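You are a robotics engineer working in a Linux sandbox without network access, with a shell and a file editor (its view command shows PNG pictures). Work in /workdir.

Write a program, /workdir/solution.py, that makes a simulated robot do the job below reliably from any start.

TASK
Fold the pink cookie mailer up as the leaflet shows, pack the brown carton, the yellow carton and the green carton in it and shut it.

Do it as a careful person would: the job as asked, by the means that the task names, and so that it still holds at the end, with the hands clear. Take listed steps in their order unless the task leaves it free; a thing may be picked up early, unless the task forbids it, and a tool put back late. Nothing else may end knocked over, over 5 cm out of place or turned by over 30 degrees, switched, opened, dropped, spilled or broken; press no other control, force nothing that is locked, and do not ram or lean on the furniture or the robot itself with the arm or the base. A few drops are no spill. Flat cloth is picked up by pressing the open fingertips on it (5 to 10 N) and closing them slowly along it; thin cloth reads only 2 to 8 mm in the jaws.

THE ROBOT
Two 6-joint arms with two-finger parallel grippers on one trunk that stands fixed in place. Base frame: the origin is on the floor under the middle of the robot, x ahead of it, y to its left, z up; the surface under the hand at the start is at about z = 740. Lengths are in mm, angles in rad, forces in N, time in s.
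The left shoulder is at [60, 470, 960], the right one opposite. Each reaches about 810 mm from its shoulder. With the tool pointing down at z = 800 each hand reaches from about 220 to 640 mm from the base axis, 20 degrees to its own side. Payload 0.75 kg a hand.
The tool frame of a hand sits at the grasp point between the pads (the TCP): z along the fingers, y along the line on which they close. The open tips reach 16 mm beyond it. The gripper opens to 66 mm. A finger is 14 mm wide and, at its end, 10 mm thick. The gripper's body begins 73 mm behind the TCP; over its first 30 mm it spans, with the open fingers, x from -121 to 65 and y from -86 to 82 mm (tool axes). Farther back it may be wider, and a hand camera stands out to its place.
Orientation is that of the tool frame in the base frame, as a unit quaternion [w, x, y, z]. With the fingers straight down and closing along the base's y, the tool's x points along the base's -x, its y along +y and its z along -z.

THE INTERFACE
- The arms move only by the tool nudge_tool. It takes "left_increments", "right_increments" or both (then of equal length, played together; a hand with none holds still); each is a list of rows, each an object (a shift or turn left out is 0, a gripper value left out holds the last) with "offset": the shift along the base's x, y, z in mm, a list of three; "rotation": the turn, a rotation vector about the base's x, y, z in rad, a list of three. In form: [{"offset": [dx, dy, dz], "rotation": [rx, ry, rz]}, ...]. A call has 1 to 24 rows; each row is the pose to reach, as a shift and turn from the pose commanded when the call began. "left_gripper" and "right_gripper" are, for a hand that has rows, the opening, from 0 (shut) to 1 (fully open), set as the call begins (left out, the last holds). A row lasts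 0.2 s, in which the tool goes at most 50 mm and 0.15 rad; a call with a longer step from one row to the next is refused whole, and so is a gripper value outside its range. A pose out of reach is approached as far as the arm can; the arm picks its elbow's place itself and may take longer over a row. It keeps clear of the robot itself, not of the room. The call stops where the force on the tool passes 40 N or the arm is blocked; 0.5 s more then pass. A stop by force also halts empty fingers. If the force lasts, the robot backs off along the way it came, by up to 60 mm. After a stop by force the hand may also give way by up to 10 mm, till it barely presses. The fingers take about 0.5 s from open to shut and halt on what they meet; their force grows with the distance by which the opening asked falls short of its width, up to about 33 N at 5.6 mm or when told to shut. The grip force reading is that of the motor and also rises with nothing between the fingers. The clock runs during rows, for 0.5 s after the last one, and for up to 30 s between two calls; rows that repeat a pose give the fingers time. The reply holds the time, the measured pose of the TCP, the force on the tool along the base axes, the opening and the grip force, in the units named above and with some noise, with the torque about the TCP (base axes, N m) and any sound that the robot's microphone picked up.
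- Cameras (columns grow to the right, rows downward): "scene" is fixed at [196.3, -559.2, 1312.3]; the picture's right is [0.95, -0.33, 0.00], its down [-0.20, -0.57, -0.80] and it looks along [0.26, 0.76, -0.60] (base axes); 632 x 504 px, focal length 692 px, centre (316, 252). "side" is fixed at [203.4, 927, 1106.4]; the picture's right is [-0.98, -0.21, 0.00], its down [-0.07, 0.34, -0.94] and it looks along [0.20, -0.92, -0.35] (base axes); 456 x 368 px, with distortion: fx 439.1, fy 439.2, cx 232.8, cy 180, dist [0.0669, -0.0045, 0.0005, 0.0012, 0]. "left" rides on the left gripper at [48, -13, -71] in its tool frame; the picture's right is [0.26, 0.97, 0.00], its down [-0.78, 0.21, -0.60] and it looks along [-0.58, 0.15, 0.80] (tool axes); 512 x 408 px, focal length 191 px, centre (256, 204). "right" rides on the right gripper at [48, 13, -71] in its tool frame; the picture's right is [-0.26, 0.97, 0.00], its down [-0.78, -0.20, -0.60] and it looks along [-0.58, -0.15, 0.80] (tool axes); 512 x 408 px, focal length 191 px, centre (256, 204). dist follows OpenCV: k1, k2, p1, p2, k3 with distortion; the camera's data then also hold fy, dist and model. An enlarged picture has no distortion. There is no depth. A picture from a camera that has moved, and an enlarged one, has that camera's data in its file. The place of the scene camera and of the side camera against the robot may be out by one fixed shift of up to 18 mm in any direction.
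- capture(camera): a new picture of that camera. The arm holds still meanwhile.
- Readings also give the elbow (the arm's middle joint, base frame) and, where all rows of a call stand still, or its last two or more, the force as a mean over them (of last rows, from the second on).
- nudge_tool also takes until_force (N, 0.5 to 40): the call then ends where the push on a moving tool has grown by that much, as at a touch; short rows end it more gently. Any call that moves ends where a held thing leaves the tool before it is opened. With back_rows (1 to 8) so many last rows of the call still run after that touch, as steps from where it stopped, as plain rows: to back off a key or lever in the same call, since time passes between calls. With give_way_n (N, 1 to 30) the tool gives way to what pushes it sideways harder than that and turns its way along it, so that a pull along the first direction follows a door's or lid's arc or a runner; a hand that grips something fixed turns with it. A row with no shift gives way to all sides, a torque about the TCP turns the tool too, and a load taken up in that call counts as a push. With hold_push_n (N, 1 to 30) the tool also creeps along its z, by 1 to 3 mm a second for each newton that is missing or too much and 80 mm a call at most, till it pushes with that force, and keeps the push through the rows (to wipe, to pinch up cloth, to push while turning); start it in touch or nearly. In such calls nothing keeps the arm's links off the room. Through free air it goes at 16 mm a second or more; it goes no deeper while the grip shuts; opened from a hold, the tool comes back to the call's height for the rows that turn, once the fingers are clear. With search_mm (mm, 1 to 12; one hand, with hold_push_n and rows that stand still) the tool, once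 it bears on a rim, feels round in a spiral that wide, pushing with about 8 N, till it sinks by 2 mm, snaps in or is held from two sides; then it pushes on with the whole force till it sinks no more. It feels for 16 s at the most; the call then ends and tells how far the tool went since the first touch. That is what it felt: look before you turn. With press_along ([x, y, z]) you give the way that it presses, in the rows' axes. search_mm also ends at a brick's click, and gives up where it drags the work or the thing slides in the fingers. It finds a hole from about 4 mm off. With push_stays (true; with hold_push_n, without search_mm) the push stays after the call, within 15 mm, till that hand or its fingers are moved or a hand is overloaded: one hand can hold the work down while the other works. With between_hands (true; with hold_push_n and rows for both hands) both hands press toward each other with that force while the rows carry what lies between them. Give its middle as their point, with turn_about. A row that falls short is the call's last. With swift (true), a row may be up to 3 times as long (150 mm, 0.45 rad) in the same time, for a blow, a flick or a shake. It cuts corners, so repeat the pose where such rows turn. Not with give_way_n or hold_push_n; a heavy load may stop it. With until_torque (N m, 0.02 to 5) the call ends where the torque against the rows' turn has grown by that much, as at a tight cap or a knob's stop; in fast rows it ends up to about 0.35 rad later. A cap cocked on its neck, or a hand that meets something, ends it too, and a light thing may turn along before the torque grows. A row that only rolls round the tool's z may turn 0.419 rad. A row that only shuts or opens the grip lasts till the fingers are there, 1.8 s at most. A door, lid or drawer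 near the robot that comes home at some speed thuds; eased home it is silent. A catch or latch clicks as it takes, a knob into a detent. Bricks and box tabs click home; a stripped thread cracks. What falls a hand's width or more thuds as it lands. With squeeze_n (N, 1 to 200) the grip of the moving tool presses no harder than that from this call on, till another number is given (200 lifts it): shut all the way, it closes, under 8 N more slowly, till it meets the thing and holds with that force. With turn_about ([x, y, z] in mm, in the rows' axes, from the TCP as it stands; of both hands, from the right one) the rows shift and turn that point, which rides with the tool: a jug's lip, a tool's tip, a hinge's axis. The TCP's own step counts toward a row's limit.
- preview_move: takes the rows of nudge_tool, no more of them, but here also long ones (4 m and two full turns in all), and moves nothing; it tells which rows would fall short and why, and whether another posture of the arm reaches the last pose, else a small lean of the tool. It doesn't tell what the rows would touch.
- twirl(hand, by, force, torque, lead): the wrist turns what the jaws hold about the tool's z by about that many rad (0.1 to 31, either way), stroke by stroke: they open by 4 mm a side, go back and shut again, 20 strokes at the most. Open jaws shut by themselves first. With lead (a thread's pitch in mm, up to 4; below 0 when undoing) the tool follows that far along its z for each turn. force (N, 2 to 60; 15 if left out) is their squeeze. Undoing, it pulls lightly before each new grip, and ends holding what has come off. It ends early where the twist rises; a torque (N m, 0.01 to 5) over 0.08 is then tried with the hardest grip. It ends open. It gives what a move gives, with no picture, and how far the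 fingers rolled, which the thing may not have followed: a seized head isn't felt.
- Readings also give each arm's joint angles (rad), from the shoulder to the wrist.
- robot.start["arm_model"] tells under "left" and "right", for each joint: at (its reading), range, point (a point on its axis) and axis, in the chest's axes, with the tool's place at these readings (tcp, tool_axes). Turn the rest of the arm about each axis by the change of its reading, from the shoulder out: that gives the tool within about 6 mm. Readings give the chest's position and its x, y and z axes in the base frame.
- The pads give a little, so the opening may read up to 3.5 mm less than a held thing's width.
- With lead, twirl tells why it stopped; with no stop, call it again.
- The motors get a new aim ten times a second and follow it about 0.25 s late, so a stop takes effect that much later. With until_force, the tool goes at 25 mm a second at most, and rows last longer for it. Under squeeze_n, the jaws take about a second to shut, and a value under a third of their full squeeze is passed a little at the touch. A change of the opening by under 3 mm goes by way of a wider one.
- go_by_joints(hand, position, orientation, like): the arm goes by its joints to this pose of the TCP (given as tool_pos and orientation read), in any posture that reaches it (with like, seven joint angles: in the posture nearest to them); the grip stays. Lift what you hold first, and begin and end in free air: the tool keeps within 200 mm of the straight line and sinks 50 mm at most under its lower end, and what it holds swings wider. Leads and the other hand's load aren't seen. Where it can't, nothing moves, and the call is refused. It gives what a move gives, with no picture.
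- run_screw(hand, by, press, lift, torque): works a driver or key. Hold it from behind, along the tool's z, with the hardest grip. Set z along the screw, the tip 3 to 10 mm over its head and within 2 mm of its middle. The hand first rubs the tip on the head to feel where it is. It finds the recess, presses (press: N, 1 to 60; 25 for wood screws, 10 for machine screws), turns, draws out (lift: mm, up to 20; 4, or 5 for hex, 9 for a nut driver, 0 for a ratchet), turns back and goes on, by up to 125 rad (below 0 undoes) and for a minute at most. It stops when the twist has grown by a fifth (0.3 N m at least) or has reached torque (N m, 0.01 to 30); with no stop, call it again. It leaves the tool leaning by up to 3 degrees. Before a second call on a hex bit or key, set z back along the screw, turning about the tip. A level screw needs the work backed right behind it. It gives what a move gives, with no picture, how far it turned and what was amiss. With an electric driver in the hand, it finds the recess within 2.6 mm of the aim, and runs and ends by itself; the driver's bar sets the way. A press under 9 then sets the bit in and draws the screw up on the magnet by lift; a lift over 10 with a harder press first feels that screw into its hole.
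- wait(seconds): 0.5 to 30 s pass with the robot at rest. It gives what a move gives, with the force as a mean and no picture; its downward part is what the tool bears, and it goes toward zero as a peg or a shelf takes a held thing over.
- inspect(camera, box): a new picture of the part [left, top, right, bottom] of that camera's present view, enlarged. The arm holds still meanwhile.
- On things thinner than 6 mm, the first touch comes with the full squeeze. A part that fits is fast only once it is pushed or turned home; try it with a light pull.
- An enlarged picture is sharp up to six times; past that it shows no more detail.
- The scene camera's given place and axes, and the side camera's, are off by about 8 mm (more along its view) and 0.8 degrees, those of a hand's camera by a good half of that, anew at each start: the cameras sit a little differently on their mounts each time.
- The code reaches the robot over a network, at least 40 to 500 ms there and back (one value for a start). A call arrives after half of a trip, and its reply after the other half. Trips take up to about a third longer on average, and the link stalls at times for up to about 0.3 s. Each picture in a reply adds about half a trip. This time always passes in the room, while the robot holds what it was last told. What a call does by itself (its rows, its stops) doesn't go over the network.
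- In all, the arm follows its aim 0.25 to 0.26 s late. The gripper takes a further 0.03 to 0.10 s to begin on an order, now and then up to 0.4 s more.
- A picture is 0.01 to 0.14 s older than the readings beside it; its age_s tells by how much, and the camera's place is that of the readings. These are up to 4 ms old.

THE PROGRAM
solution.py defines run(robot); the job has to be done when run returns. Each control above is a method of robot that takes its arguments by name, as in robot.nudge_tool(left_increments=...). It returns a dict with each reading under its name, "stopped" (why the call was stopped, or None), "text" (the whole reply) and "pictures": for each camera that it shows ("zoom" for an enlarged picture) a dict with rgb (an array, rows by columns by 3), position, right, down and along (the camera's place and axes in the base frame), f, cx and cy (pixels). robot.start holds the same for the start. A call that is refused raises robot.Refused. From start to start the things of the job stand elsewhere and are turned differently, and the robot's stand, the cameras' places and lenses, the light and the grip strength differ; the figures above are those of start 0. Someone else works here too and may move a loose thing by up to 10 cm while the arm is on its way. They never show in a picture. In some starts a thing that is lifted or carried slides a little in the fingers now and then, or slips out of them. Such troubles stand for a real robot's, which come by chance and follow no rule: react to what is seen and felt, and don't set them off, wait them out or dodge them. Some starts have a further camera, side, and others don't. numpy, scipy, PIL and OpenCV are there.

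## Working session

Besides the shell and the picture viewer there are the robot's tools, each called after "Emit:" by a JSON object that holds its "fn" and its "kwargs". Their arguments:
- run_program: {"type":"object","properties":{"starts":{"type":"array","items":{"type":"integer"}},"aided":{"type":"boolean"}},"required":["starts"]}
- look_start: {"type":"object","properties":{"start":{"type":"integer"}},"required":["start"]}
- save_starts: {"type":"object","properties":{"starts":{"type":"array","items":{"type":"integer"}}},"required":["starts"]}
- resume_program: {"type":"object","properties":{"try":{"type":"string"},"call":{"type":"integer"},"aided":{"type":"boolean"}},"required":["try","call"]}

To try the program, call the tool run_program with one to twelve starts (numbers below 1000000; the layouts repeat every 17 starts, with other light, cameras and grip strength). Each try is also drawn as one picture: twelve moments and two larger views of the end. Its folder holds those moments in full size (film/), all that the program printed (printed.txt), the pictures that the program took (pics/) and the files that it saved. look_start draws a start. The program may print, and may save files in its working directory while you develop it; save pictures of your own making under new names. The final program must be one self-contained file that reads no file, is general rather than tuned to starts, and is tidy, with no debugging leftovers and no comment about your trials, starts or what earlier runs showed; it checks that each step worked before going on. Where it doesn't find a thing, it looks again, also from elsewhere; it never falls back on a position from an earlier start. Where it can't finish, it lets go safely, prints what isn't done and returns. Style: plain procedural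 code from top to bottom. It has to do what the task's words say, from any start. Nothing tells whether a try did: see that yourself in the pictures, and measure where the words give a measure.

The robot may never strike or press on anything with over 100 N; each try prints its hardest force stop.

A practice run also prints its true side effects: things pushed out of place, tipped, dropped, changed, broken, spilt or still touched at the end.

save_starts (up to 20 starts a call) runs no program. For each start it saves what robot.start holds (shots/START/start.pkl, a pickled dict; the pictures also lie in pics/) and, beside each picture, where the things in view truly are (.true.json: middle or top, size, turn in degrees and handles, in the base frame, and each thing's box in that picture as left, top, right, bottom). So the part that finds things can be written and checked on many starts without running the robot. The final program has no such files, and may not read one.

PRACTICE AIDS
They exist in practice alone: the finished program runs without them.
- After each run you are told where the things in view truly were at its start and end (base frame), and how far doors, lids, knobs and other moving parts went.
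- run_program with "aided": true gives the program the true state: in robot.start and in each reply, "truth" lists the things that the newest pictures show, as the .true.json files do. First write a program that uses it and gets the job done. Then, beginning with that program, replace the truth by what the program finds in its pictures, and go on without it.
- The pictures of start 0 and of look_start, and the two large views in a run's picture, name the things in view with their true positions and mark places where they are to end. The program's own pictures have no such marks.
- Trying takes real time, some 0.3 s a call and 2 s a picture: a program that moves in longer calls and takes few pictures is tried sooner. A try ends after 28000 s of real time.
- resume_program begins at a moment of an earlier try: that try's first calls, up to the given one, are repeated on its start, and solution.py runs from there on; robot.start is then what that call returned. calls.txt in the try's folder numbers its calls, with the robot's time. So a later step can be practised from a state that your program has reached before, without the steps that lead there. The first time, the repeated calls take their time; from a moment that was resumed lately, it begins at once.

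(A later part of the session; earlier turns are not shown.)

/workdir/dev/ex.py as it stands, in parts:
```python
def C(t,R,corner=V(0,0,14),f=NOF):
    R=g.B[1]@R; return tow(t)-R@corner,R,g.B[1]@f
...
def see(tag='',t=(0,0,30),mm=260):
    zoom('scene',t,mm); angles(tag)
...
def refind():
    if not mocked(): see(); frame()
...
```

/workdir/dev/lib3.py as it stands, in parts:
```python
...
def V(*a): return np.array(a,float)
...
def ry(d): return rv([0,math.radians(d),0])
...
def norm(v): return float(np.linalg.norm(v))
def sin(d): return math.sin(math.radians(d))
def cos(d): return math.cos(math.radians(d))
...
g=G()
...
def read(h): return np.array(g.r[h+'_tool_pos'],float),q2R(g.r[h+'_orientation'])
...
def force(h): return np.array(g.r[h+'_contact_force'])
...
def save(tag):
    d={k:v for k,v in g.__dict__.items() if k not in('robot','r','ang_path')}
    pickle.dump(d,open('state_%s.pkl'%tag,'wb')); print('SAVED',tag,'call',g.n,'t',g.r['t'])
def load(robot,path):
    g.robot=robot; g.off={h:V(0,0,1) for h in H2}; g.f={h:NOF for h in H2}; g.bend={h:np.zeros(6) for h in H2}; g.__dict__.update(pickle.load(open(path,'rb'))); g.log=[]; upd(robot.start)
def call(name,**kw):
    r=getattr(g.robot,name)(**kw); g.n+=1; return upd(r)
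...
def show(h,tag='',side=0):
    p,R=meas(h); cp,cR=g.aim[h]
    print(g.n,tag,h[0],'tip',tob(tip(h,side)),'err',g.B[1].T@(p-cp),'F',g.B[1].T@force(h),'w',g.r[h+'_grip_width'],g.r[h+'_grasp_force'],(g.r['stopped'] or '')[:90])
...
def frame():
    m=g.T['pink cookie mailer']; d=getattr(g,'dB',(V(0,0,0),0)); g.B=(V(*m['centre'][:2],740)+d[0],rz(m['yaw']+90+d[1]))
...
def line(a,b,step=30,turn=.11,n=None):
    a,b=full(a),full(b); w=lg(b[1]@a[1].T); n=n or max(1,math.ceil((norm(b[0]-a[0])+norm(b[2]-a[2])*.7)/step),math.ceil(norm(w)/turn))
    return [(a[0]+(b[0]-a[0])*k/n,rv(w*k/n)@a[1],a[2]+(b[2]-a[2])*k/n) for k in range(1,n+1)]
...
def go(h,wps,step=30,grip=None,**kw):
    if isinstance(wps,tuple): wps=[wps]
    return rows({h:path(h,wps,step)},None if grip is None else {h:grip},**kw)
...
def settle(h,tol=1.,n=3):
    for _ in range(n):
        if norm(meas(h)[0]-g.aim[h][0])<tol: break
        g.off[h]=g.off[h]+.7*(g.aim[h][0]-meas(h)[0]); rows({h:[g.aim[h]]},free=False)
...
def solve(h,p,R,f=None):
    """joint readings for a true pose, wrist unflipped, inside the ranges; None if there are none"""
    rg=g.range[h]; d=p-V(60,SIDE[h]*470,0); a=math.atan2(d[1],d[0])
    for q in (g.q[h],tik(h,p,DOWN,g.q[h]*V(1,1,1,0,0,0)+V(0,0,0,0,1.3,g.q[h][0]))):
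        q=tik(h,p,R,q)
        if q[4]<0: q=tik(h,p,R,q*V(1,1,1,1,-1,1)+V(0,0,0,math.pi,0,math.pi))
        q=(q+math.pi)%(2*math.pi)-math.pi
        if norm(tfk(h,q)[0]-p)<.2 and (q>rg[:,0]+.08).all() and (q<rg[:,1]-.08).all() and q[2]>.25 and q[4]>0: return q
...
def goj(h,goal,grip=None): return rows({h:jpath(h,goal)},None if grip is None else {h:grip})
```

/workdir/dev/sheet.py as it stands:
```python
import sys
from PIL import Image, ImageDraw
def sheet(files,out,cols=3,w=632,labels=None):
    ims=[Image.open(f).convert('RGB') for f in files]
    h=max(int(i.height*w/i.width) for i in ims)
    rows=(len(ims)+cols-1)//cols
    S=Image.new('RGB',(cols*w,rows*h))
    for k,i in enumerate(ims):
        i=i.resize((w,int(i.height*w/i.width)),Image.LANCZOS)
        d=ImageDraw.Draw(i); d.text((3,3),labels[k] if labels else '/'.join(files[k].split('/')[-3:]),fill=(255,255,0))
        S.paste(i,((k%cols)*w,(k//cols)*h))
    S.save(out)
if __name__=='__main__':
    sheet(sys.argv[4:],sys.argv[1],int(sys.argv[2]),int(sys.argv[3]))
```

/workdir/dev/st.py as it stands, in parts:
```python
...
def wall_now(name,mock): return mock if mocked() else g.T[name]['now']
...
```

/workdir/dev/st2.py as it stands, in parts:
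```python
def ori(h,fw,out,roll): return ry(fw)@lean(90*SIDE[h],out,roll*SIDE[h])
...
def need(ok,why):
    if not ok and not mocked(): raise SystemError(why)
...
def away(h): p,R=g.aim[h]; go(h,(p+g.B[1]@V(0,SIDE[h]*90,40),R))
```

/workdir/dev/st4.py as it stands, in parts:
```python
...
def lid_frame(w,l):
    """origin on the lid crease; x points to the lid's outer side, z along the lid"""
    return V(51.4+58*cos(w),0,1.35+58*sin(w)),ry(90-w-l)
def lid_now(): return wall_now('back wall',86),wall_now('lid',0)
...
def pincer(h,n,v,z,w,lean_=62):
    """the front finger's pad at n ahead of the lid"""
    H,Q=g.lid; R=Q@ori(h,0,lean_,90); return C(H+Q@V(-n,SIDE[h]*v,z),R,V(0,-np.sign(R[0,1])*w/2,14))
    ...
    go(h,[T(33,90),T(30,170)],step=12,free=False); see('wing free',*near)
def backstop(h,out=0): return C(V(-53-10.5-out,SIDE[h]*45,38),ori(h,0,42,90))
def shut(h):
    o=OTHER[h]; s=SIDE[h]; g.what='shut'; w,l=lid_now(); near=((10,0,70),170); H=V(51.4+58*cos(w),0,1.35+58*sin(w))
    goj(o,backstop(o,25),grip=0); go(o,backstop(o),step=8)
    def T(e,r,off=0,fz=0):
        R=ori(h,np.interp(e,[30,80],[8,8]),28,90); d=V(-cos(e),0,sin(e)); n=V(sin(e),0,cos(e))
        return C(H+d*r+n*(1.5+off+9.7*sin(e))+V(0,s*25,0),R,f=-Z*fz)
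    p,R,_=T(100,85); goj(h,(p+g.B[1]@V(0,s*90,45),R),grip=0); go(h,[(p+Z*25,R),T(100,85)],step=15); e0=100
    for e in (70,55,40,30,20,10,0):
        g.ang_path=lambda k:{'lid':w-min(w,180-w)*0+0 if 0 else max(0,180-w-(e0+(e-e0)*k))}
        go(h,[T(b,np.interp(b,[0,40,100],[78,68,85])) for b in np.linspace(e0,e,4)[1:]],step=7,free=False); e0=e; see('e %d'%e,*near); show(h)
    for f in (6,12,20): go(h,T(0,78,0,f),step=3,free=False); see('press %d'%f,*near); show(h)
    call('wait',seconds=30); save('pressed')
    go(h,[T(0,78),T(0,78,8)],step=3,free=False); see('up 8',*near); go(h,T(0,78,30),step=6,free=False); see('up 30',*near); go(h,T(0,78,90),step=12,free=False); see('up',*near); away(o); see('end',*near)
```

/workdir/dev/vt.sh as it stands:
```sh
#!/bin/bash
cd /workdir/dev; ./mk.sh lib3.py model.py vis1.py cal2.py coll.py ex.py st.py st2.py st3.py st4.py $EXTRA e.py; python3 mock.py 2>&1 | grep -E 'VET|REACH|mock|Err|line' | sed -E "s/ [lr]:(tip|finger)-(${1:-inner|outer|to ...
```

View /workdir/v/a.png

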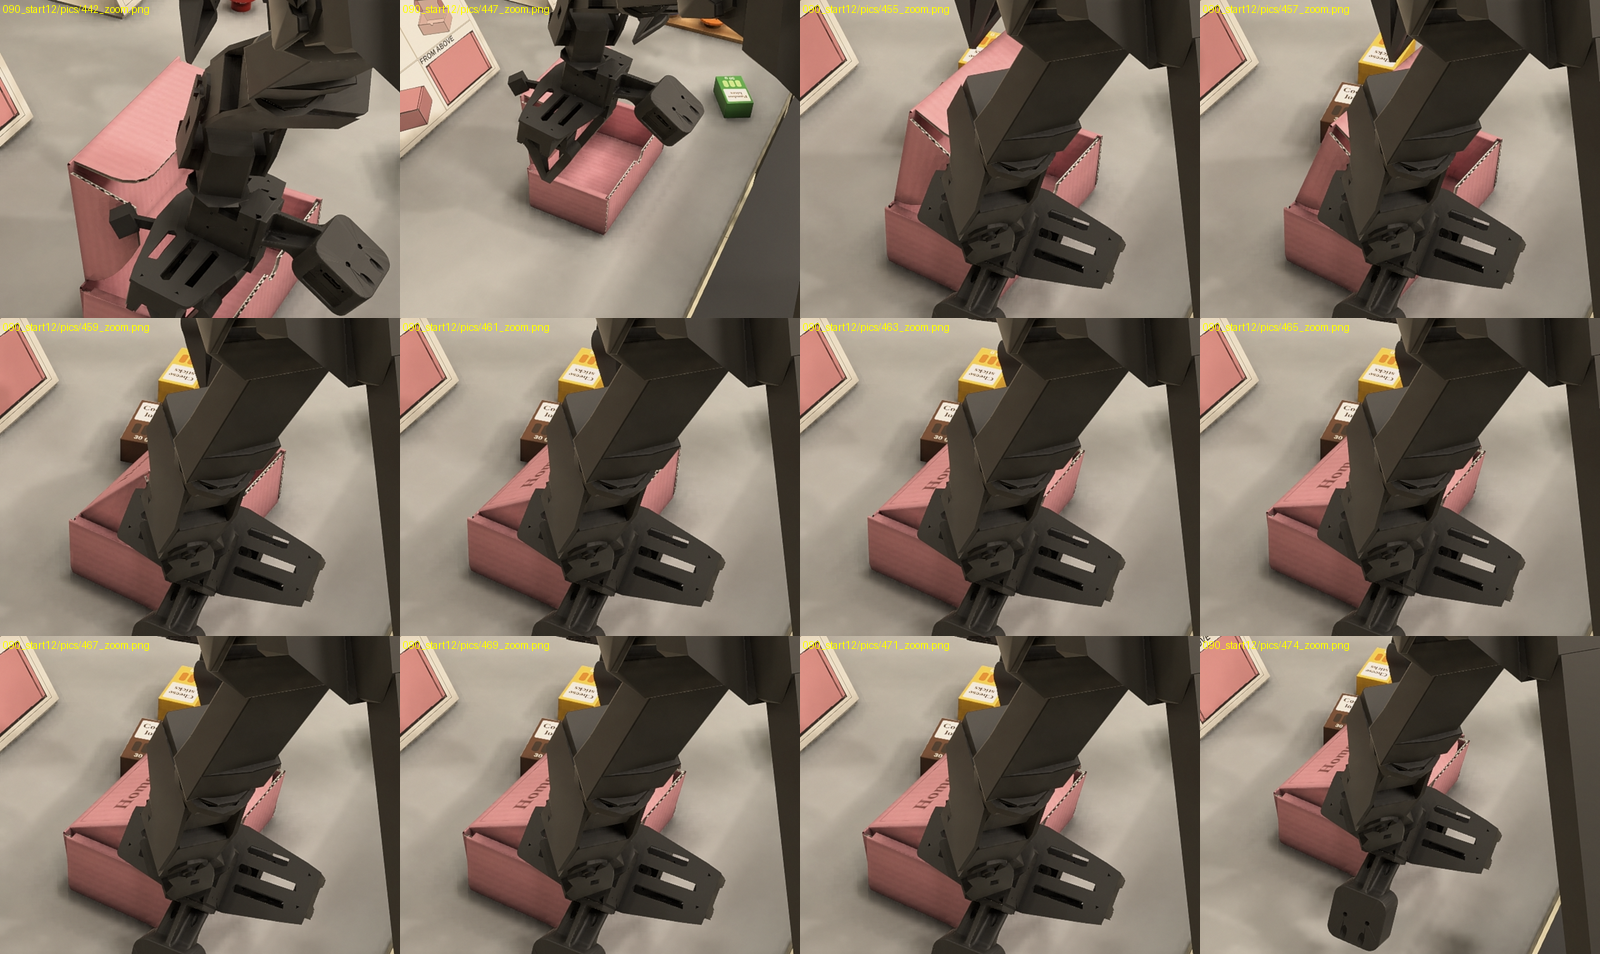

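```bash
cd /workdir/dev; python3 - <<'E'
s=open('st4.py').read(); s=s[:s.index('def backstop')]
s+='''def guide(h,z=0,fz=0):
    R=ori(h,-22,62,90) if 0 else ori(h,-18,8,-180); return C(V(-53,SIDE[h]*48,60+z),R,f=-Z*fz)
def shut(h):
    o=OTHER[h]; s=SIDE[h]; g.what='shut'; w,l=lid_now(); near=((10,0,70),170); H=V(52.5,0,59.3); R=ori(h,0,48,90)
    goj(o,guide(o,50),grip=0); go(o,guide(o,9),step=10); settle(o); go(o,[guide(o),guide(o,0,7)],step=4,free=False); show(o,'guide')
    def T(e,off=0,fz=0):
        d=V(-cos(e),0,sin(e)); n=V(sin(e),0,cos(e)); r=np.interp(e,[0,40,100],[62,62,75])
        return C(H+d*r+n*(1.5+off+9.7*sin(e)+6*abs(cos(e)))+V(0,s*42,0),R,f=-Z*fz)
    p,_,_=T(97,22); goj(h,(p+g.B[1]@V(0,s*90,30),R@np.eye(3) if 0 else T(0)[1]),grip=0); go(h,T(97,22),step=15); e0=97
    for e in (60,40,30,20,10,0):
        g.ang_path=lambda k:{'lid':max(0,180-w-(e0+(e-e0)*k)+5)}
        go(h,[T(b) for b in np.linspace(e0,e,4)[1:]],step=7,free=False); e0=e; see('e %d'%e,*near); show(h); need(norm(force(h))<16,'jam')
        if e==20: go(o,[guide(o),guide(o,10)],step=4,free=False); p,Q,_=guide(o,70); go(o,(p+g.B[1]@V(0,-s*130,0),Q))
    for f in (5,10,16): go(h,T(0,0,f),step=3,free=False); see('press %d'%f,*near); show(h)
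    save('pressed'); call('wait',seconds=30)
    go(h,[T(0),T(0,8)],step=3,free=False); see('up 8',*near); go(h,T(0,30),step=6,free=False); see('up 30',*near); go(h,T(0,90),step=12,free=False); see('up',*near); away(h); see('end',*near)
'''
open('st4.py','w').write(s)
E
cat > e.py <<'E'
def main(robot):
    load(robot,'/workdir/runs/090_start12/state_wingR.pkl'); g.leaf=600; g.only=('lid','tuck','back wall','front wall'); see('start'); frame(); need(g.T['right lid wing']['now']>80,'replay'); g.ang.update(tuck=104,wingL=90,wingR=90,lid=0,back=84)
    shut('right')
E
./vt.sh 'inner|outer|top|tuck|wing|fear|bear|front'
```

```text
   VET 401 shut r:finger-lid -1@6/7
   VET 402 shut r:finger-lid -2@4/12 r:tip-lid 1@11/12
   VET 404 shut r:tip-lid 1@0/6 r:finger-lid -0@0/6
   VET 406 shut r:tip-lid 2@0/3 r:finger-lid 3@0/3
mock time 43 s, calls 431
```

Emit:
{"fn": "resume_program", "kwargs": {"try": "090_start12", "call": 396, "aided": true}}

```text
start 12: the program ran to its end; ended at 879 s after 24 calls; force stops 0; side effects: order box lid is still touched; picture: runs/091_start12/film.png
truly, at the start (base frame, mm): pink cookie mailer middle [359.0, 110.0, 741.0], turned -81.0 degrees; brown carton middle [499.0, -126.0, 754.0], turned -180.0 degrees; pink cookie mailer inside top [363.0, 111.0, 743.0], turned -81.0 degrees; yellow carton middle [381.0, -163.0, 754.0], turned 39.0 degrees; green carton middle [273.0, -218.0, 754.0], turned 24.0 degrees; orange star disc middle [368.0, -436.0, 760.0], turned -90.0 degrees; blue clover disc middle [448.0, -436.0, 760.0], turned -90.0 degrees; pink cookie mailer right inner wall middle [386.0, -74.0, 741.0], turned to -0.0 degrees (shut 90.0, open 0.0); wooden disc rest middle [368.0, -436.0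, 749.0], turned -90.0 degrees; yellow flower disc middle [288.0, -436.0, 760.0], turned -90.0 degrees; pink cookie mailer right wall top middle [382.0, -43.0, 741.0], turned to -0.0 degrees (shut 90.0, open 0.0); pink cookie mailer front wall middle [279.0, 99.0, 741.0], turned to 0.0 degrees (shut 90.0, open 0.0); red press knob middle [543.0, -436.0, 754.0], turned -90.0 degrees; pink cookie mailer left front ear middle [264.0, 210.0, 741.0], turned to -0.0 degrees (shut 90.0, open 0.0); pink cookie mailer right outer wall middle [377.0, -11.0, 741.0], turned to -0.0 degrees (shut 90.0, open 0.0); pink cookie mailer right front ear middle [297.0, -12.0, 741.0], turned to -0.0 degrees (shut 90.0, open 0.0)
truly, at the end (base frame, mm): pink cookie mailer middle [370.0, 25.0, 741.0], turned -94.0 degrees; brown carton middle [487.0, -84.0, 754.0], turned -170.0 degrees; pink cookie mailer inside top [374.0, 25.0, 743.0], turned -94.0 degrees; yellow carton middle [498.0, -194.0, 754.0], turned 6.0 degrees; green carton middle [269.0, -226.0, 754.0], turned 31.0 degrees; pink cookie mailer right lid wing middle [360.0, -57.0, 805.0], turned to 88.9 degrees (shut 90.0, open 0.0); pink cookie mailer lid middle [376.0, 25.0, 823.0], turned to 60.0 degrees (shut 90.0, open 0.0); pink cookie mailer right wall top middle [364.0, -65.0, 800.0], turned to 89.9 degrees (shut 90.0, open 0.0); pink cookie mailer tuck flap middle [323.0, 28.0, 824.0], turned to 96.1 degrees (shut 90.0, open 0.0); pink cookie mailer right outer wall middle [363.0, -68.0, 771.0], turned to 89.5 degrees (shut 90.0, open 0.0); pink cookie mailer right front ear middle [331.0, -63.0, 771.0], turned to 89.4 degrees (shut 90.0, open 0.0); pink cookie mailer back wall middle [421.0, 21.0, 771.0], turned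 to 91.3 degrees (shut 90.0, open 0.0); pink cookie mailer front wall middle [315.0, 29.0, 770.0], turned to 83.6 degrees (shut 90.0, open 0.0); pink cookie mailer left lid wing middle [371.0, 107.0, 805.0], turned to 88.8 degrees (shut 90.0, open 0.0); pink cookie mailer left wall top middle [376.0, 115.0, 800.0], turned to 90.2 degrees (shut 90.0, open 0.0); pink cookie mailer left front ear middle [344.0, 117.0, 771.0], turned to 89.4 degrees (shut 90.0, open 0.0)
truly, parts that move: pink cookie mailer right inner wall turns from 90 (shut) to 0 (open) degrees: -0 at the start, -0 to 89.4 on the way, 89.4 at the end; pink cookie mailer right wall top turns from 90 (shut) to 0 (open) degrees: -0 at the start, -0 to 91.3 on the way, 89.9 at the end; pink cookie mailer front wall turns from 90 (shut) to 0 (open) degrees: 0 at the start, 0 to 91.3 on the way, 83.6 at the end; pink cookie mailer left front ear turns from 90 (shut) to 0 (open) degrees: -0 at the start, -0 to 90 on the way, 89.4 at the end; pink cookie mailer right outer wall turns from 90 (shut) to 0 (open) degrees: -0 at the start, -0 to 89.6 on the way, 89.5 at the end; pink cookie mailer right front ear turns from 90 (shut) to 0 (open) degrees: -0 at the start, -0 to 89.4 on the way, 89.4 at the end; pink cookie mailer left lid wing turns from 90 (shut) to 0 (open) degrees: 89 at the start, 88.8 to 89 on the way, 88.8 at the end; pink cookie mailer right lid wing turns from 90 (shut) to 0 (open) degrees: 0.8 at the start, -10 to 158 on the way, 88.9 at the end
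397 start ANG bw=84? fw=90? llw=89 rlw=89 tf=104? [375.0, 24.0, 741.0] -1.0 0
403 guide l tip [-54.8  48.4  60.4] err [-2.   0.2  0.3] F [-0.1  1.6 11.6] w 0.0 25.5 
407 e 60 ANG bw=84? fw=91 llw=89 lid=18 rlw=89 tf=104 [374.0, 23.0, 744.0] -1.0 3
407  r tip [ 35.6 -41.5 129.7] err [5.1 0.3 6.3] F [6.4 4.  0.2] w 0.1 25.6 
409 e 40 ANG bw=84? fw=91 llw=89 lid=34 rlw=89 tf=104 [374.0, 23.0, 744.0] -1.0 3
409  r tip [ 17.5 -40.6 117.1] err [4.7 1.2 8.2] F [2.8 1.2 4. ] w 0.1 25.8 
411 e 30 ANG bw=84? fw=91 llw=89 lid=45 rlw=89 tf=104 [374.0, 23.0, 744.0] -1.0 3
411  r tip [  9.  -40.3 107.2] err [4.6 1.4 6.7] F [3.3 1.1 4.7] w 0.1 25.4 
413 e 20 ANG bw=84? fw=90 llw=89 lid=54 rlw=89 tf=112 [373.0, 22.0, 742.0] -2.0 1
413  r tip [  7.  -41.3 101. ] err [ 9.2  0.5 10.3] F [5.4 2.1 5.6] w 0.1 25.3 
417 e 10 ANG bw=91 fw=90 llw=89 lid=59 rlw=89 tf=104 [370.0, 23.0, 741.0] -4.0 0
417  r tip [ -1.3 -39.2  92.8] err [ 5.8  2.5 13.4] F [ 2.7 -2.5 10.9] w 0.1 25.3 
419 e 0 ANG bw=91 fw=84 llw=89 lid=60 rlw=89 tf=96 [370.0, 25.0, 741.0] -4.0 0
419  r tip [ -0.9 -37.   90.2] err [ 8.6  4.5 22.8] F [ 0.9 -5.9 17.4] w 0.1 26.2 
ABORT jam
419  l tip [-54.1 178.6 130.1] err [-1.2  0.4  0.1] F [ 2.1 -3.6 -2.1] w 0.0 26.0 
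419  r tip [ -0.9 -37.   90.2] err [ 8.6  4.5 22.8] F [ 0.9 -5.9 17.4] w 0.1 26.2 
420 abort ANG bw=91 fw=84 llw=89 lid=60 rlw=89 tf=96 [370.0, 25.0, 741.0] -4.0 0
```

```bash
cd /workdir/dev; python3 - <<'E'
s=open('st4.py').read()
s=s.replace("+V(0,s*42,0),R,f=-Z*fz)","+V(0,s*42,0),R,f=-Z*fz-n*np.interp(e,[40,90],[5,0])*(off==0))")
s=s.replace("for e in (60,40,30,20,10,0):","for e in (60,40,30,22,15,8,0):").replace("if e==20:","if e==15:").replace("<16,'jam'","<19,'jam'").replace("for f in (5,10,16)","for f in (5,11)")
open('st4.py','w').write(s)
E
./vt.sh 'inner|outer|top|tuck|wing|fear|bear|front'
```

```text
   VET 401 shut r:finger-lid -1@6/7
   VET 402 shut r:finger-lid -2@4/12 r:tip-lid 1@11/12
   VET 404 shut r:tip-lid 1@0/6 r:finger-lid -0@0/6
   VET 406 shut r:tip-lid 2@0/3 r:finger-lid 3@0/3
mock time 43 s, calls 431
```

Emit:
{"fn": "resume_program", "kwargs": {"try": "090_start12", "call": 396, "aided": true}}

```text
start 12: the program ran to its end; ended at 872 s after 18 calls; force stops 0; side effects: order box front is still touched; order box lid is still touched; order box flap is still touched; picture: runs/092_start12/film.png
truly, at the start (base frame, mm): pink cookie mailer middle [359.0, 110.0, 741.0], turned -81.0 degrees; brown carton middle [499.0, -126.0, 754.0], turned -180.0 degrees; pink cookie mailer inside top [363.0, 111.0, 743.0], turned -81.0 degrees; yellow carton middle [381.0, -163.0, 754.0], turned 39.0 degrees; green carton middle [273.0, -218.0, 754.0], turned 24.0 degrees; orange star disc middle [368.0, -436.0, 760.0], turned -90.0 degrees; blue clover disc middle [448.0, -436.0, 760.0], turned -90.0 degrees; pink cookie mailer right inner wall middle [386.0, -74.0, 741.0], turned to -0.0 degrees (shut 90.0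, open 0.0); wooden disc rest middle [368.0, -436.0, 749.0], turned -90.0 degrees; yellow flower disc middle [288.0, -436.0, 760.0], turned -90.0 degrees; pink cookie mailer right wall top middle [382.0, -43.0, 741.0], turned to -0.0 degrees (shut 90.0, open 0.0); pink cookie mailer front wall middle [279.0, 99.0, 741.0], turned to 0.0 degrees (shut 90.0, open 0.0); red press knob middle [543.0, -436.0, 754.0], turned -90.0 degrees; pink cookie mailer left front ear middle [264.0, 210.0, 741.0], turned to -0.0 degrees (shut 90.0, open 0.0); pink cookie mailer right outer wall middle [377.0, -11.0, 741.0], turned to -0.0 degrees (shut 90.0, open 0.0); pink cookie mailer right front ear middle [297.0, -12.0, 741.0], turned to -0.0 degrees (shut 90.0, open 0.0)
truly, at the end (base frame, mm): pink cookie mailer middle [372.0, 23.0, 742.0], turned -92.0 degrees; brown carton middle [487.0, -84.0, 754.0], turned -170.0 degrees; pink cookie mailer inside top [376.0, 22.0, 744.0], turned -92.0 degrees; yellow carton middle [498.0, -194.0, 754.0], turned 6.0 degrees; green carton middle [269.0, -226.0, 754.0], turned 31.0 degrees; pink cookie mailer right lid wing middle [364.0, -59.0, 797.0], turned to 89.0 degrees (shut 90.0, open 0.0); pink cookie mailer right wall top middle [368.0, -67.0, 800.0], turned to 89.9 degrees (shut 90.0, open 0.0); pink cookie mailer lid middle [374.0, 23.0, 817.0], turned to 69.0 degrees (shut 90.0, open 0.0); pink cookie mailer tuck flap middle [330.0, 24.0, 808.0], turned to 114.5 degrees (shut 90.0, open 0.0); pink cookie mailer left lid wing middle [371.0, 105.0, 797.0], turned to 88.8 degrees (shut 90.0, open 0.0); pink cookie mailer left front ear middle [346.0, 114.0, 770.0], turned to 89.4 degrees (shut 90.0, open 0.0); pink cookie mailer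 left wall top middle [375.0, 113.0, 800.0], turned to 90.1 degrees (shut 90.0, open 0.0); pink cookie mailer front wall middle [320.0, 25.0, 770.0], turned to 88.5 degrees (shut 90.0, open 0.0); pink cookie mailer right inner wall middle [368.0, -64.0, 772.0], turned to 89.4 degrees (shut 90.0, open 0.0); pink cookie mailer left inner wall middle [376.0, 109.0, 772.0], turned to 89.2 degrees (shut 90.0, open 0.0); pink cookie mailer right outer wall middle [368.0, -71.0, 771.0], turned to 89.5 degrees (shut 90.0, open 0.0)
truly, parts that move: pink cookie mailer right inner wall turns from 90 (shut) to 0 (open) degrees: -0 at the start, -0 to 89.4 on the way, 89.4 at the end; pink cookie mailer right wall top turns from 90 (shut) to 0 (open) degrees: -0 at the start, -0 to 90 on the way, 89.9 at the end; pink cookie mailer front wall turns from 90 (shut) to 0 (open) degrees: 0 at the start, 0 to 91.3 on the way, 88.5 at the end; pink cookie mailer left front ear turns from 90 (shut) to 0 (open) degrees: -0 at the start, -0 to 89.4 on the way, 89.4 at the end; pink cookie mailer right outer wall turns from 90 (shut) to 0 (open) degrees: -0 at the start, -0 to 89.5 on the way, 89.5 at the end; pink cookie mailer right front ear turns from 90 (shut) to 0 (open) degrees: -0 at the start, -0 to 89.4 on the way, 89.4 at the end; pink cookie mailer right lid wing turns from 90 (shut) to 0 (open) degrees: 89 at the start, 89 to 89 on the way, 89 at the end; pink cookie mailer right back ear turns from 90 (shut) to 0 (open) degrees: 89.4 at the start, 89.4 to 89.5 on the way, 89.5 at the end
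397 start ANG bw=84? fw=90? llw=89 rlw=89 tf=104? [375.0, 24.0, 741.0] -1.0 0
401 guide l tip [-51.9  48.7  61.5] err [0.9 0.5 1.5] F [ 0.6 -3.   9.7] w 0.0 25.5 
405 e 60 ANG bw=84? fw=91 llw=89 lid=23 rlw=89 tf=104 [374.0, 24.0, 744.0] -1.0 3
405  r tip [ 30.5 -40.9 125.7] err [0.3 1.  2.3] F [6.8 2.  0.4] w 0.1 26.0 
407 e 40 ANG bw=84? fw=91 llw=89 lid=43 rlw=89 tf=104 [374.0, 23.0, 743.0] -2.0 2
407  r tip [ 10.1 -39.4 108.6] err [-2.5  2.5 -0.2] F [3.1 0.2 7.6] w 0.1 25.5 
409 e 30 ANG bw=84? fw=90 llw=89 lid=44 rlw=89 tf=101 [373.0, 23.0, 741.0] -2.0 0
409  r tip [ 10.6 -40.7 105.3] err [6.2 1.2 4.7] F [7.6 0.7 8.8] w 0.1 25.6 
411 e 22 ANG bw=84? fw=89 llw=89 lid=44 rlw=89 tf=101 [372.0, 23.0, 741.0] -2.0 0
411  r tip [ 10.2 -40.7 105. ] err [11.2  1.  12.1] F [10.2  2.1 15.4] w 0.1 26.1 
413 e 15 ANG bw=84? fw=88 llw=89 lid=45 rlw=89 tf=100 [372.0, 23.0, 741.0] -2.0 0
413  r tip [  9.9 -40.8 104.2] err [14.5  0.8 18.8] F [ 8.2 -2.2 20.2] w 0.1 25.6 
ABORT jam
413  l tip [-53.6  48.4  61.2] err [-0.7  0.1  1.2] F [-6.3  2.6 17.4] w 0.0 26.1 
413  r tip [  9.9 -40.8 104.2] err [14.5  0.8 18.8] F [ 8.2 -2.2 20.2] w 0.1 25.6 
414 abort ANG bw=84? fw=88 llw=89 lid=49 rlw=89 tf=107 [372.0, 23.0, 741.0] -2.0 0
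```

```bash
cd /workdir; python3 dev/sheet.py v/a.png 3 560 $(ls runs/092_start12/pics/*zoom.png | tail -4) runs/092_start12/film/1[01]*.png
```

```text
(no output)
```

View /workdir/v/a.png

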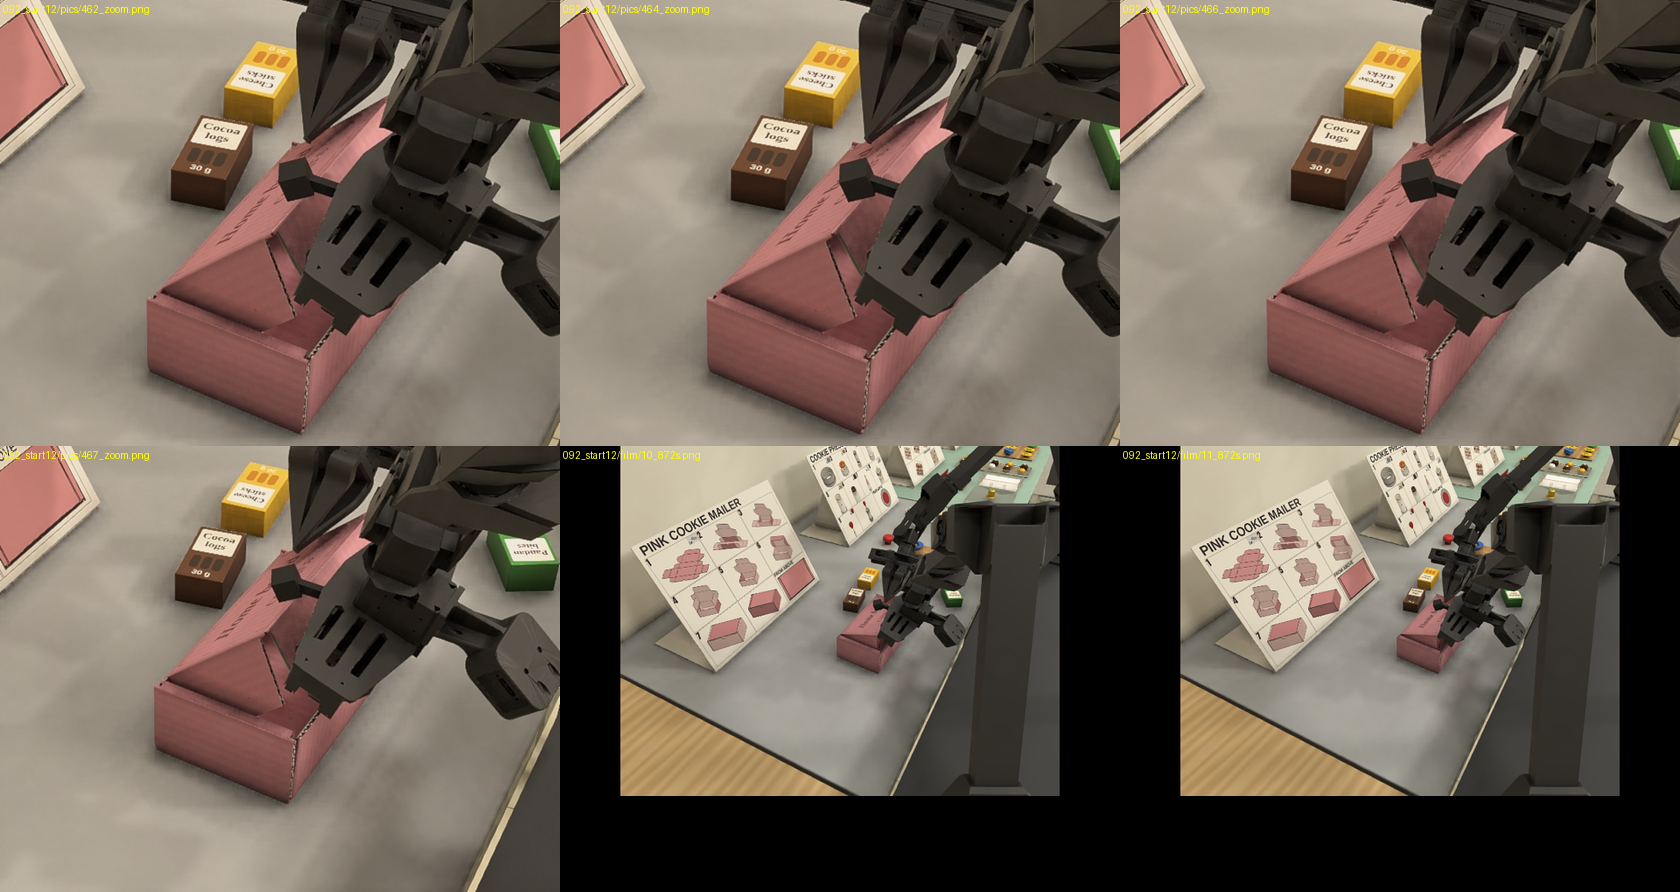

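```bash
cd /workdir/dev; python3 - <<'E'
s=open('st4.py').read()
s=s.replace("goj(o,guide(o,50),grip=0); go(o,guide(o,9),step=10); settle(o); go(o,[guide(o),guide(o,0,7)],step=4,free=False); show(o,'guide')","goj(o,backstop(o,25),grip=0); go(o,backstop(o),step=8)")
s=s.replace("        if e==15: go(o,[guide(o),guide(o,10)],step=4,free=False); p,Q,_=guide(o,70); go(o,(p+g.B[1]@V(0,-s*130,0),Q))\n","")
s+='''def backstop(h,out=0): return C(V(-53-10.5-out,SIDE[h]*45,38),ori(h,0,42,90))
def tuck3(h,wait=10):
    g.what='tuck3'; g.lid=lid_frame(*lid_now()); near=((30,0,110),170); T=lambda n,z,w=44:pincer(h,n,25,z,w,25)
    goj(h,T(30,135),grip=44); go(h,T(30,105),step=15); g.ang['tuck']=145; go(h,[T(29,85),T(24,66)],step=7,free=False); see('down',*near)
    g.ang['tuck']=180; go(h,line(T(24,66),T(2,64,3),n=3),grip=0,step=50,free=False); see('squeezed',*near); show(h); call('wait',seconds=wait)
    go(h,line(T(2,64,3),T(52,70,66),n=4),grip=66,step=50,free=False); g.ang['tuck']=112
    go(h,[T(56,135,66)],step=14,free=False); see('tuck free',*near)
'''
open('st4.py','w').write(s)
s=open('e.py').read()
s=s.replace("shut('right')","tuck3('right'); refind(); save('tuck3'); shut('right')")
open('e.py','w').write(s)
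E
./vt.sh 'inner|outer|top|tuck|wing|fear|bear|front'
```

```text
   VET 397 tuck3 r:tip-lid 3@7/12
   VET 401 tuck3 r:tip-lid -6@2/3 r:finger-lid -8@0/3
   VET 412 shut r:finger-lid -1@6/7
   VET 413 shut r:finger-lid -2@4/12 r:tip-lid 1@11/12
   VET 415 shut r:tip-lid 1@0/6 r:finger-lid -0@0/6
   VET 417 shut r:tip-lid 2@0/3 r:finger-lid 3@0/3
mock time 63 s, calls 440
```

Emit:
{"fn": "resume_program", "kwargs": {"try": "090_start12", "call": 396, "aided": true}}

```text
start 12: the program ran to its end; ended at 953 s after 45 calls; force stops 0; side effects: order box front is still touched; picture: runs/093_start12/film.png
truly, at the start (base frame, mm): pink cookie mailer middle [359.0, 110.0, 741.0], turned -81.0 degrees; brown carton middle [499.0, -126.0, 754.0], turned -180.0 degrees; pink cookie mailer inside top [363.0, 111.0, 743.0], turned -81.0 degrees; yellow carton middle [381.0, -163.0, 754.0], turned 39.0 degrees; green carton middle [273.0, -218.0, 754.0], turned 24.0 degrees; orange star disc middle [368.0, -436.0, 760.0], turned -90.0 degrees; blue clover disc middle [448.0, -436.0, 760.0], turned -90.0 degrees; pink cookie mailer right inner wall middle [386.0, -74.0, 741.0], turned to -0.0 degrees (shut 90.0, open 0.0); wooden disc rest middle [368.0, -436.0, 749.0], turned -90.0 degrees; yellow flower disc middle [288.0, -436.0, 760.0], turned -90.0 degrees; pink cookie mailer right wall top middle [382.0, -43.0, 741.0], turned to -0.0 degrees (shut 90.0, open 0.0); pink cookie mailer front wall middle [279.0, 99.0, 741.0], turned to 0.0 degrees (shut 90.0, open 0.0); red press knob middle [543.0, -436.0, 754.0], turned -90.0 degrees; pink cookie mailer left front ear middle [264.0, 210.0, 741.0], turned to -0.0 degrees (shut 90.0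, open 0.0); pink cookie mailer right outer wall middle [377.0, -11.0, 741.0], turned to -0.0 degrees (shut 90.0, open 0.0); pink cookie mailer right front ear middle [297.0, -12.0, 741.0], turned to -0.0 degrees (shut 90.0, open 0.0)
truly, at the end (base frame, mm): pink cookie mailer middle [364.0, 22.0, 741.0], turned -123.0 degrees; brown carton middle [487.0, -84.0, 754.0], turned -170.0 degrees; pink cookie mailer inside top [367.0, 19.0, 743.0], turned -123.0 degrees; yellow carton middle [498.0, -194.0, 754.0], turned 6.0 degrees; green carton middle [269.0, -226.0, 754.0], turned 31.0 degrees; pink cookie mailer front wall middle [321.0, 50.0, 770.0], turned to 89.4 degrees (shut 90.0, open 0.0); pink cookie mailer left inner wall middle [411.0, 94.0, 771.0], turned to 89.2 degrees (shut 90.0, open 0.0); pink cookie mailer left wall top middle [413.0, 97.0, 800.0], turned to 90.1 degrees (shut 90.0, open 0.0); pink cookie mailer left outer wall middle [415.0, 100.0, 771.0], turned to 89.5 degrees (shut 90.0, open 0.0); pink cookie mailer tuck flap middle [343.0, 35.0, 861.0], turned to 103.1 degrees (shut 90.0, open 0.0); pink cookie mailer left lid wing middle [412.0, 88.0, 828.0], turned to 88.7 degrees (shut 90.0, open 0.0); pink cookie mailer lid middle [381.0, 10.0, 840.0], turned to 34.3 degrees (shut 90.0, open 0.0); pink cookie mailer left back ear middle [437.0, 81.0, 769.0], turned to 89.5 degrees (shut 90.0, open 0.0); pink cookie mailer back wall middle [406.0, -6.0, 771.0], turned to 91.3 degrees (shut 90.0, open 0.0); pink cookie mailer right front ear middle [290.0, -38.0, 769.0], turned to 89.4 degrees (shut 90.0, open 0.0); pink cookie mailer right inner wall middle [316.0, -51.0, 771.0], turned to 89.5 degrees (shut 90.0, open 0.0)
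truly, parts that move: pink cookie mailer right inner wall turns from 90 (shut) to 0 (open) degrees: -0 at the start, -0 to 89.5 on the way, 89.5 at the end; pink cookie mailer right wall top turns from 90 (shut) to 0 (open) degrees: -0 at the start, -0 to 90 on the way, 89.8 at the end; pink cookie mailer front wall turns from 90 (shut) to 0 (open) degrees: 0 at the start, 0 to 90.1 on the way, 89.4 at the end; pink cookie mailer left front ear turns from 90 (shut) to 0 (open) degrees: -0 at the start, -0 to -0 on the way, -0 at the end; pink cookie mailer right outer wall turns from 90 (shut) to 0 (open) degrees: -0 at the start, -0 to 89.5 on the way, 89.5 at the end; pink cookie mailer right front ear turns from 90 (shut) to 0 (open) degrees: -0 at the start, -0 to 89.4 on the way, 89.4 at the end; pink cookie mailer right lid wing turns from 90 (shut) to 0 (open) degrees: 89 at the start, 88.7 to 89 on the way, 88.7 at the end; pink cookie mailer right back ear turns from 90 (shut) to 0 (open) degrees: 89.4 at the start, 89.4 to 89.5 on the way, 89.5 at the end
397 start ANG bw=84? fw=90? llw=89 rlw=89 tf=104? [375.0, 24.0, 741.0] -1.0 0
401 down ANG bw=84 fw=90? llw=89 rlw=89 tf=131 [379.0, 34.0, 749.0] 0.0 8
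403 squeezed ANG bw=84 fw=90? llw=89 rlw=89 tf=172 [381.0, 30.0, 744.0] 0.0 2
403  r tip [ 66.2 -23.7 122.5] err [ 1.   1.1 -0.1] F [-5.9 -6.9 -0.4] w 7.6 33.0 
407 tuck free ANG bw=84 fw=90? llw=89 rlw=89 tf=104 [386.0, 31.0, 741.0] 1.0 0
408  ANG bw=84 fw=90? llw=89 rlw=89 tf=104 [386.0, 31.0, 741.0] 1.0 0
SAVED tuck3 call 408 t 871.7
416 e 60 ANG bw=90 fw=90 llw=89 lid=6 rlw=89 tf=104 [370.0, 26.0, 741.0] -26.0 0
416  r tip [ 27.2 -39.9 122.6] err [-2.9  2.  -0.8] F [ 5.7  3.8 -1.4] w 0.1 25.6 
418 e 40 ANG bw=91 fw=90 llw=89 lid=14 rlw=89 tf=104 [367.0, 24.0, 741.0] -29.0 0
418  r tip [ 12.  -40.3 110.9] err [-0.6  1.5  2.1] F [4.8 0.3 4.2] w 0.1 25.8 
420 e 30 ANG bw=91 fw=90 llw=89 lid=23 rlw=89 tf=104 [366.0, 24.0, 741.0] -30.0 0
420  r tip [  4.6 -40.  102.1] err [0.3 1.9 1.6] F [5.  0.3 7.2] w 0.1 25.6 
422 e 22 ANG bw=91 fw=90 llw=89 lid=29 rlw=89 tf=104 [366.0, 24.0, 741.0] -30.0 0
422  r tip [  0.9 -39.7  97.9] err [2.1 2.1 5.2] F [5.4 2.6 8.1] w 0.1 25.4 
424 e 15 ANG bw=91 fw=90 llw=89 lid=43 rlw=89 tf=104 [366.0, 23.0, 741.0] -30.0 0
424  r tip [ -4.9 -39.3  89.6] err [0.2 2.5 4.6] F [4.  2.6 7.8] w 0.1 25.2 
426 e 8 ANG bw=91 fw=90 llw=89 lid=59 rlw=89 tf=104 [366.0, 22.0, 741.0] -30.0 0
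426  r tip [ -9.8 -37.3  81.8] err [-1.7  4.5  4.9] F [2.7 2.4 9.7] w 0.1 25.8 
428 e 0 ANG bw=91 fw=90 llw=89 lid=59 rlw=89 tf=104 [366.0, 23.0, 741.0] -30.0 0
428  r tip [ -9.6 -36.4  80.4] err [ 0.2  5.3 13.2] F [-1.4 -3.7 17.2] w 0.1 25.4 
430 press 5 ANG bw=91 fw=90 llw=89 lid=59 rlw=89 tf=104 [366.0, 23.0, 741.0] -30.0 0
430  r tip [ -9.4 -36.3  80.3] err [ 0.4  5.4 13.1] F [ 0.8  1.7 21.5] w 0.1 25.8 
432 press 11 ANG bw=91 fw=90 llw=89 lid=59 rlw=89 tf=104 [366.0, 23.0, 741.0] -30.0 0
432  r tip [ -9.7 -36.5  80. ] err [ 0.   5.1 12.8] F [ 1.1  0.1 22.5] w 0.1 26.1 
SAVED pressed call 432 t 911.9
435 up 8 ANG bw=91 fw=89 llw=89 lid=57 rlw=89 tf=103 [366.0, 22.0, 741.0] -30.0 0
437 up 30 ANG bw=91 fw=90 llw=89 lid=36 rlw=89 tf=103 [364.0, 22.0, 742.0] -33.0 0
439 up ANG bw=91 fw=90 llw=89 lid=34 rlw=89 tf=103 [364.0, 22.0, 741.0] -33.0 0
441 end ANG bw=91 fw=89 llw=89 lid=34 rlw=89? tf=103 [364.0, 22.0, 741.0] -33.0 0
```

```bash
cd /workdir/dev; python3 - <<'E'
s=open('st4.py').read()
s+='''def fork(h,e,t,w,fw,back=88,out=0,press=0,lean_=42):
    """the pads astride the lid (at elevation e) and its tuck (folded by t)"""
    th=180-t; dl=V(cos(e),0,-sin(e)); dt=V(cos(e+th),0,-sin(e+th)); A=V(51.4+58*cos(back),0,59.3)-dl*99.4-(dl+dt)*1.35/sin(th)
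    c=ry(fw)@V(1,0,0); a=np.linalg.solve(np.c_[dl,-dt][[0,2]],c[[0,2]]*w); R=ori(h,fw,lean_,90); ax=ry(fw)@-Z
    return C(A+(dl*a[0]+dt*a[1])/2-ax*out+V(0,SIDE[h]*18,0),R,V(7*np.sign(R[:,0]@ax),0,14),ax*press)
def shut2(h):
    s=SIDE[h]; g.what='shut2'; w,l=lid_now(); t0=wall_now('tuck flap',104); near=((10,0,70),170); e0=180-w-l
    def T(e,**k): return fork(h,e,np.interp(e,[40,70],[118,t0]),np.interp(e,[40,70],[27,32]),np.interp(e,[25,96],[-18,30]),np.interp(e,[60,96],[90,w]),**k)
    goj(h,T(e0,out=50),grip=32); go(h,T(e0,out=10),step=15); settle(h); go(h,T(e0,press=2),step=5,free=False); see('fork',*near); show(h)
    for e in (70,55,40,30,20):
        g.ang_path=lambda k:{'lid':max(0,180-w-(e0+(e-e0)*k)),'tuck':np.interp(e0+(e-e0)*k,[40,70],[118,t0])}
        go(h,[T(b,press=4) for b in np.linspace(e0,e,4)[1:]],step=7,grip=np.interp(e,[40,70],[27,32]),free=False); e0=e; see('e %d'%e,*near); show(h); need(norm(force(h))<19,'jam')
    def P_(e,f=4,up=0):
        R=ori(h,0,42,90); return C(V(51.4-60*cos(e),s*18,61+60*sin(e)+up),R,V(7*np.sign(-R[2,0]),(33+5)*np.sign(R[0,1]),14),-Z*f)
    g.ang['lid']=78; go(h,line(T(20,press=4),P_(18),n=4),grip=66,step=50,free=False); see('opened',*near); show(h)
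    g.ang['lid']=96
    for e,f in ((8,4),(0,4),(0,9),(0,15)): go(h,P_(e,f),step=4,free=False); see('e %d %d'%(e,f),*near); show(h)
    save('pressed'); call('wait',seconds=10)
    for up in (8,30,80): go(h,P_(0,0,up),step=5,free=False); see('up %d'%up,*near)
    away(h); see('end',*near)
'''
open('st4.py','w').write(s)
s=open('e.py').read()
s=s.replace("tuck3('right'); refind(); save('tuck3'); shut('right')","shut2('right')")
open('e.py','w').write(s)
E
./vt.sh 'inner|outer|top|wing|fear|bear|front'
```

```text
   VET 397 shut2 r:tip-lid -3@6/13 r:tip-tuck -2@6/13 r:finger-lid 3@7/13
   VET 398 shut2 r:tip-lid 0@2/3 r:finger-lid 1@2/3 r:tip-tuck 3@2/3 r:finger-tuck 3@2/3
   VET 399 shut2 r:tip-lid -2@2/3 r:finger-lid -2@2/3 r:tip-tuck 1@2/3 r:finger-tuck 3@2/3
   VET 401 shut2 r:tip-lid -4@8/9 r:finger-lid -2@8/9 r:tip-tuck 1@0/9 r:finger-tuck 3@0/9
   VET 403 shut2 r:tip-lid -5@4/6 r:finger-lid -3@0/6 r:tip-tuck 2@0/6
   VET 405 shut2 r:tip-lid -5@0/6 r:finger-lid -2@2/6
   REACH 405 shut2 right 5 6 [0.91, 0.51, 1.72, 0.95, 0.39, 1.51]
   VET 407 shut2 r:tip-lid -3@0/3 r:finger-lid -2@0/3
   REACH 407 shut2 right 0 3 [0.92, 0.51, 1.75, 0.99, 0.33, 1.45]
   VET 409 shut2 r:tip-lid -2@2/3 r:finger-lid -1@0/3
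   REACH 409 shut2 right 0 3 [0.97, 0.51, 1.82, 1.27, 0.18, 1.12]
   VET 411 shut2 r:tip-lid -2@3/4 r:finger-lid 3@3/4
   REACH 411 shut2 right 0 4 [0.97, 0.52, 1.82, 1.26, 0.23, 1.16]
   VET 415 shut2 r:tip-lid 0@2/3
   VET 417 shut2 r:tip-lid 0@0/1
   VET 419 shut2 r:tip-lid 0@1/2
   VET 422 shut2 r:tip-lid 2@0/4
mock time 38 s, calls 430
```

```bash
cd /workdir/dev; sed -i 's/press=0,lean_=42)/press=0,lean_=57)/; s/R=ori(h,fw,lean_,90); ax=/R=ori(h,fw,lean_,-90); ax=/; s/R=ori(h,0,42,90); return C(V(51.4-60/R=ori(h,0,57,-90); return C(V(51.4-60/; s/\[25,96\],\[-18,30\]/[25,96],[-14,30]/; s/goj(h,T(e0,out=50),grip=32); go(h,T(e0,out=10),step=15)/p,R,_=T(e0,out=50); goj(h,(p+g.B[1]@V(0,s*110,0),R),grip=32); go(h,[(p,R),T(e0,out=10)],step=25)/' st4.py; ./vt.sh 'inner|outer|top|wing|fear|bear|front|lid|tuck'
```

```text
mock time 45 s, calls 431
```

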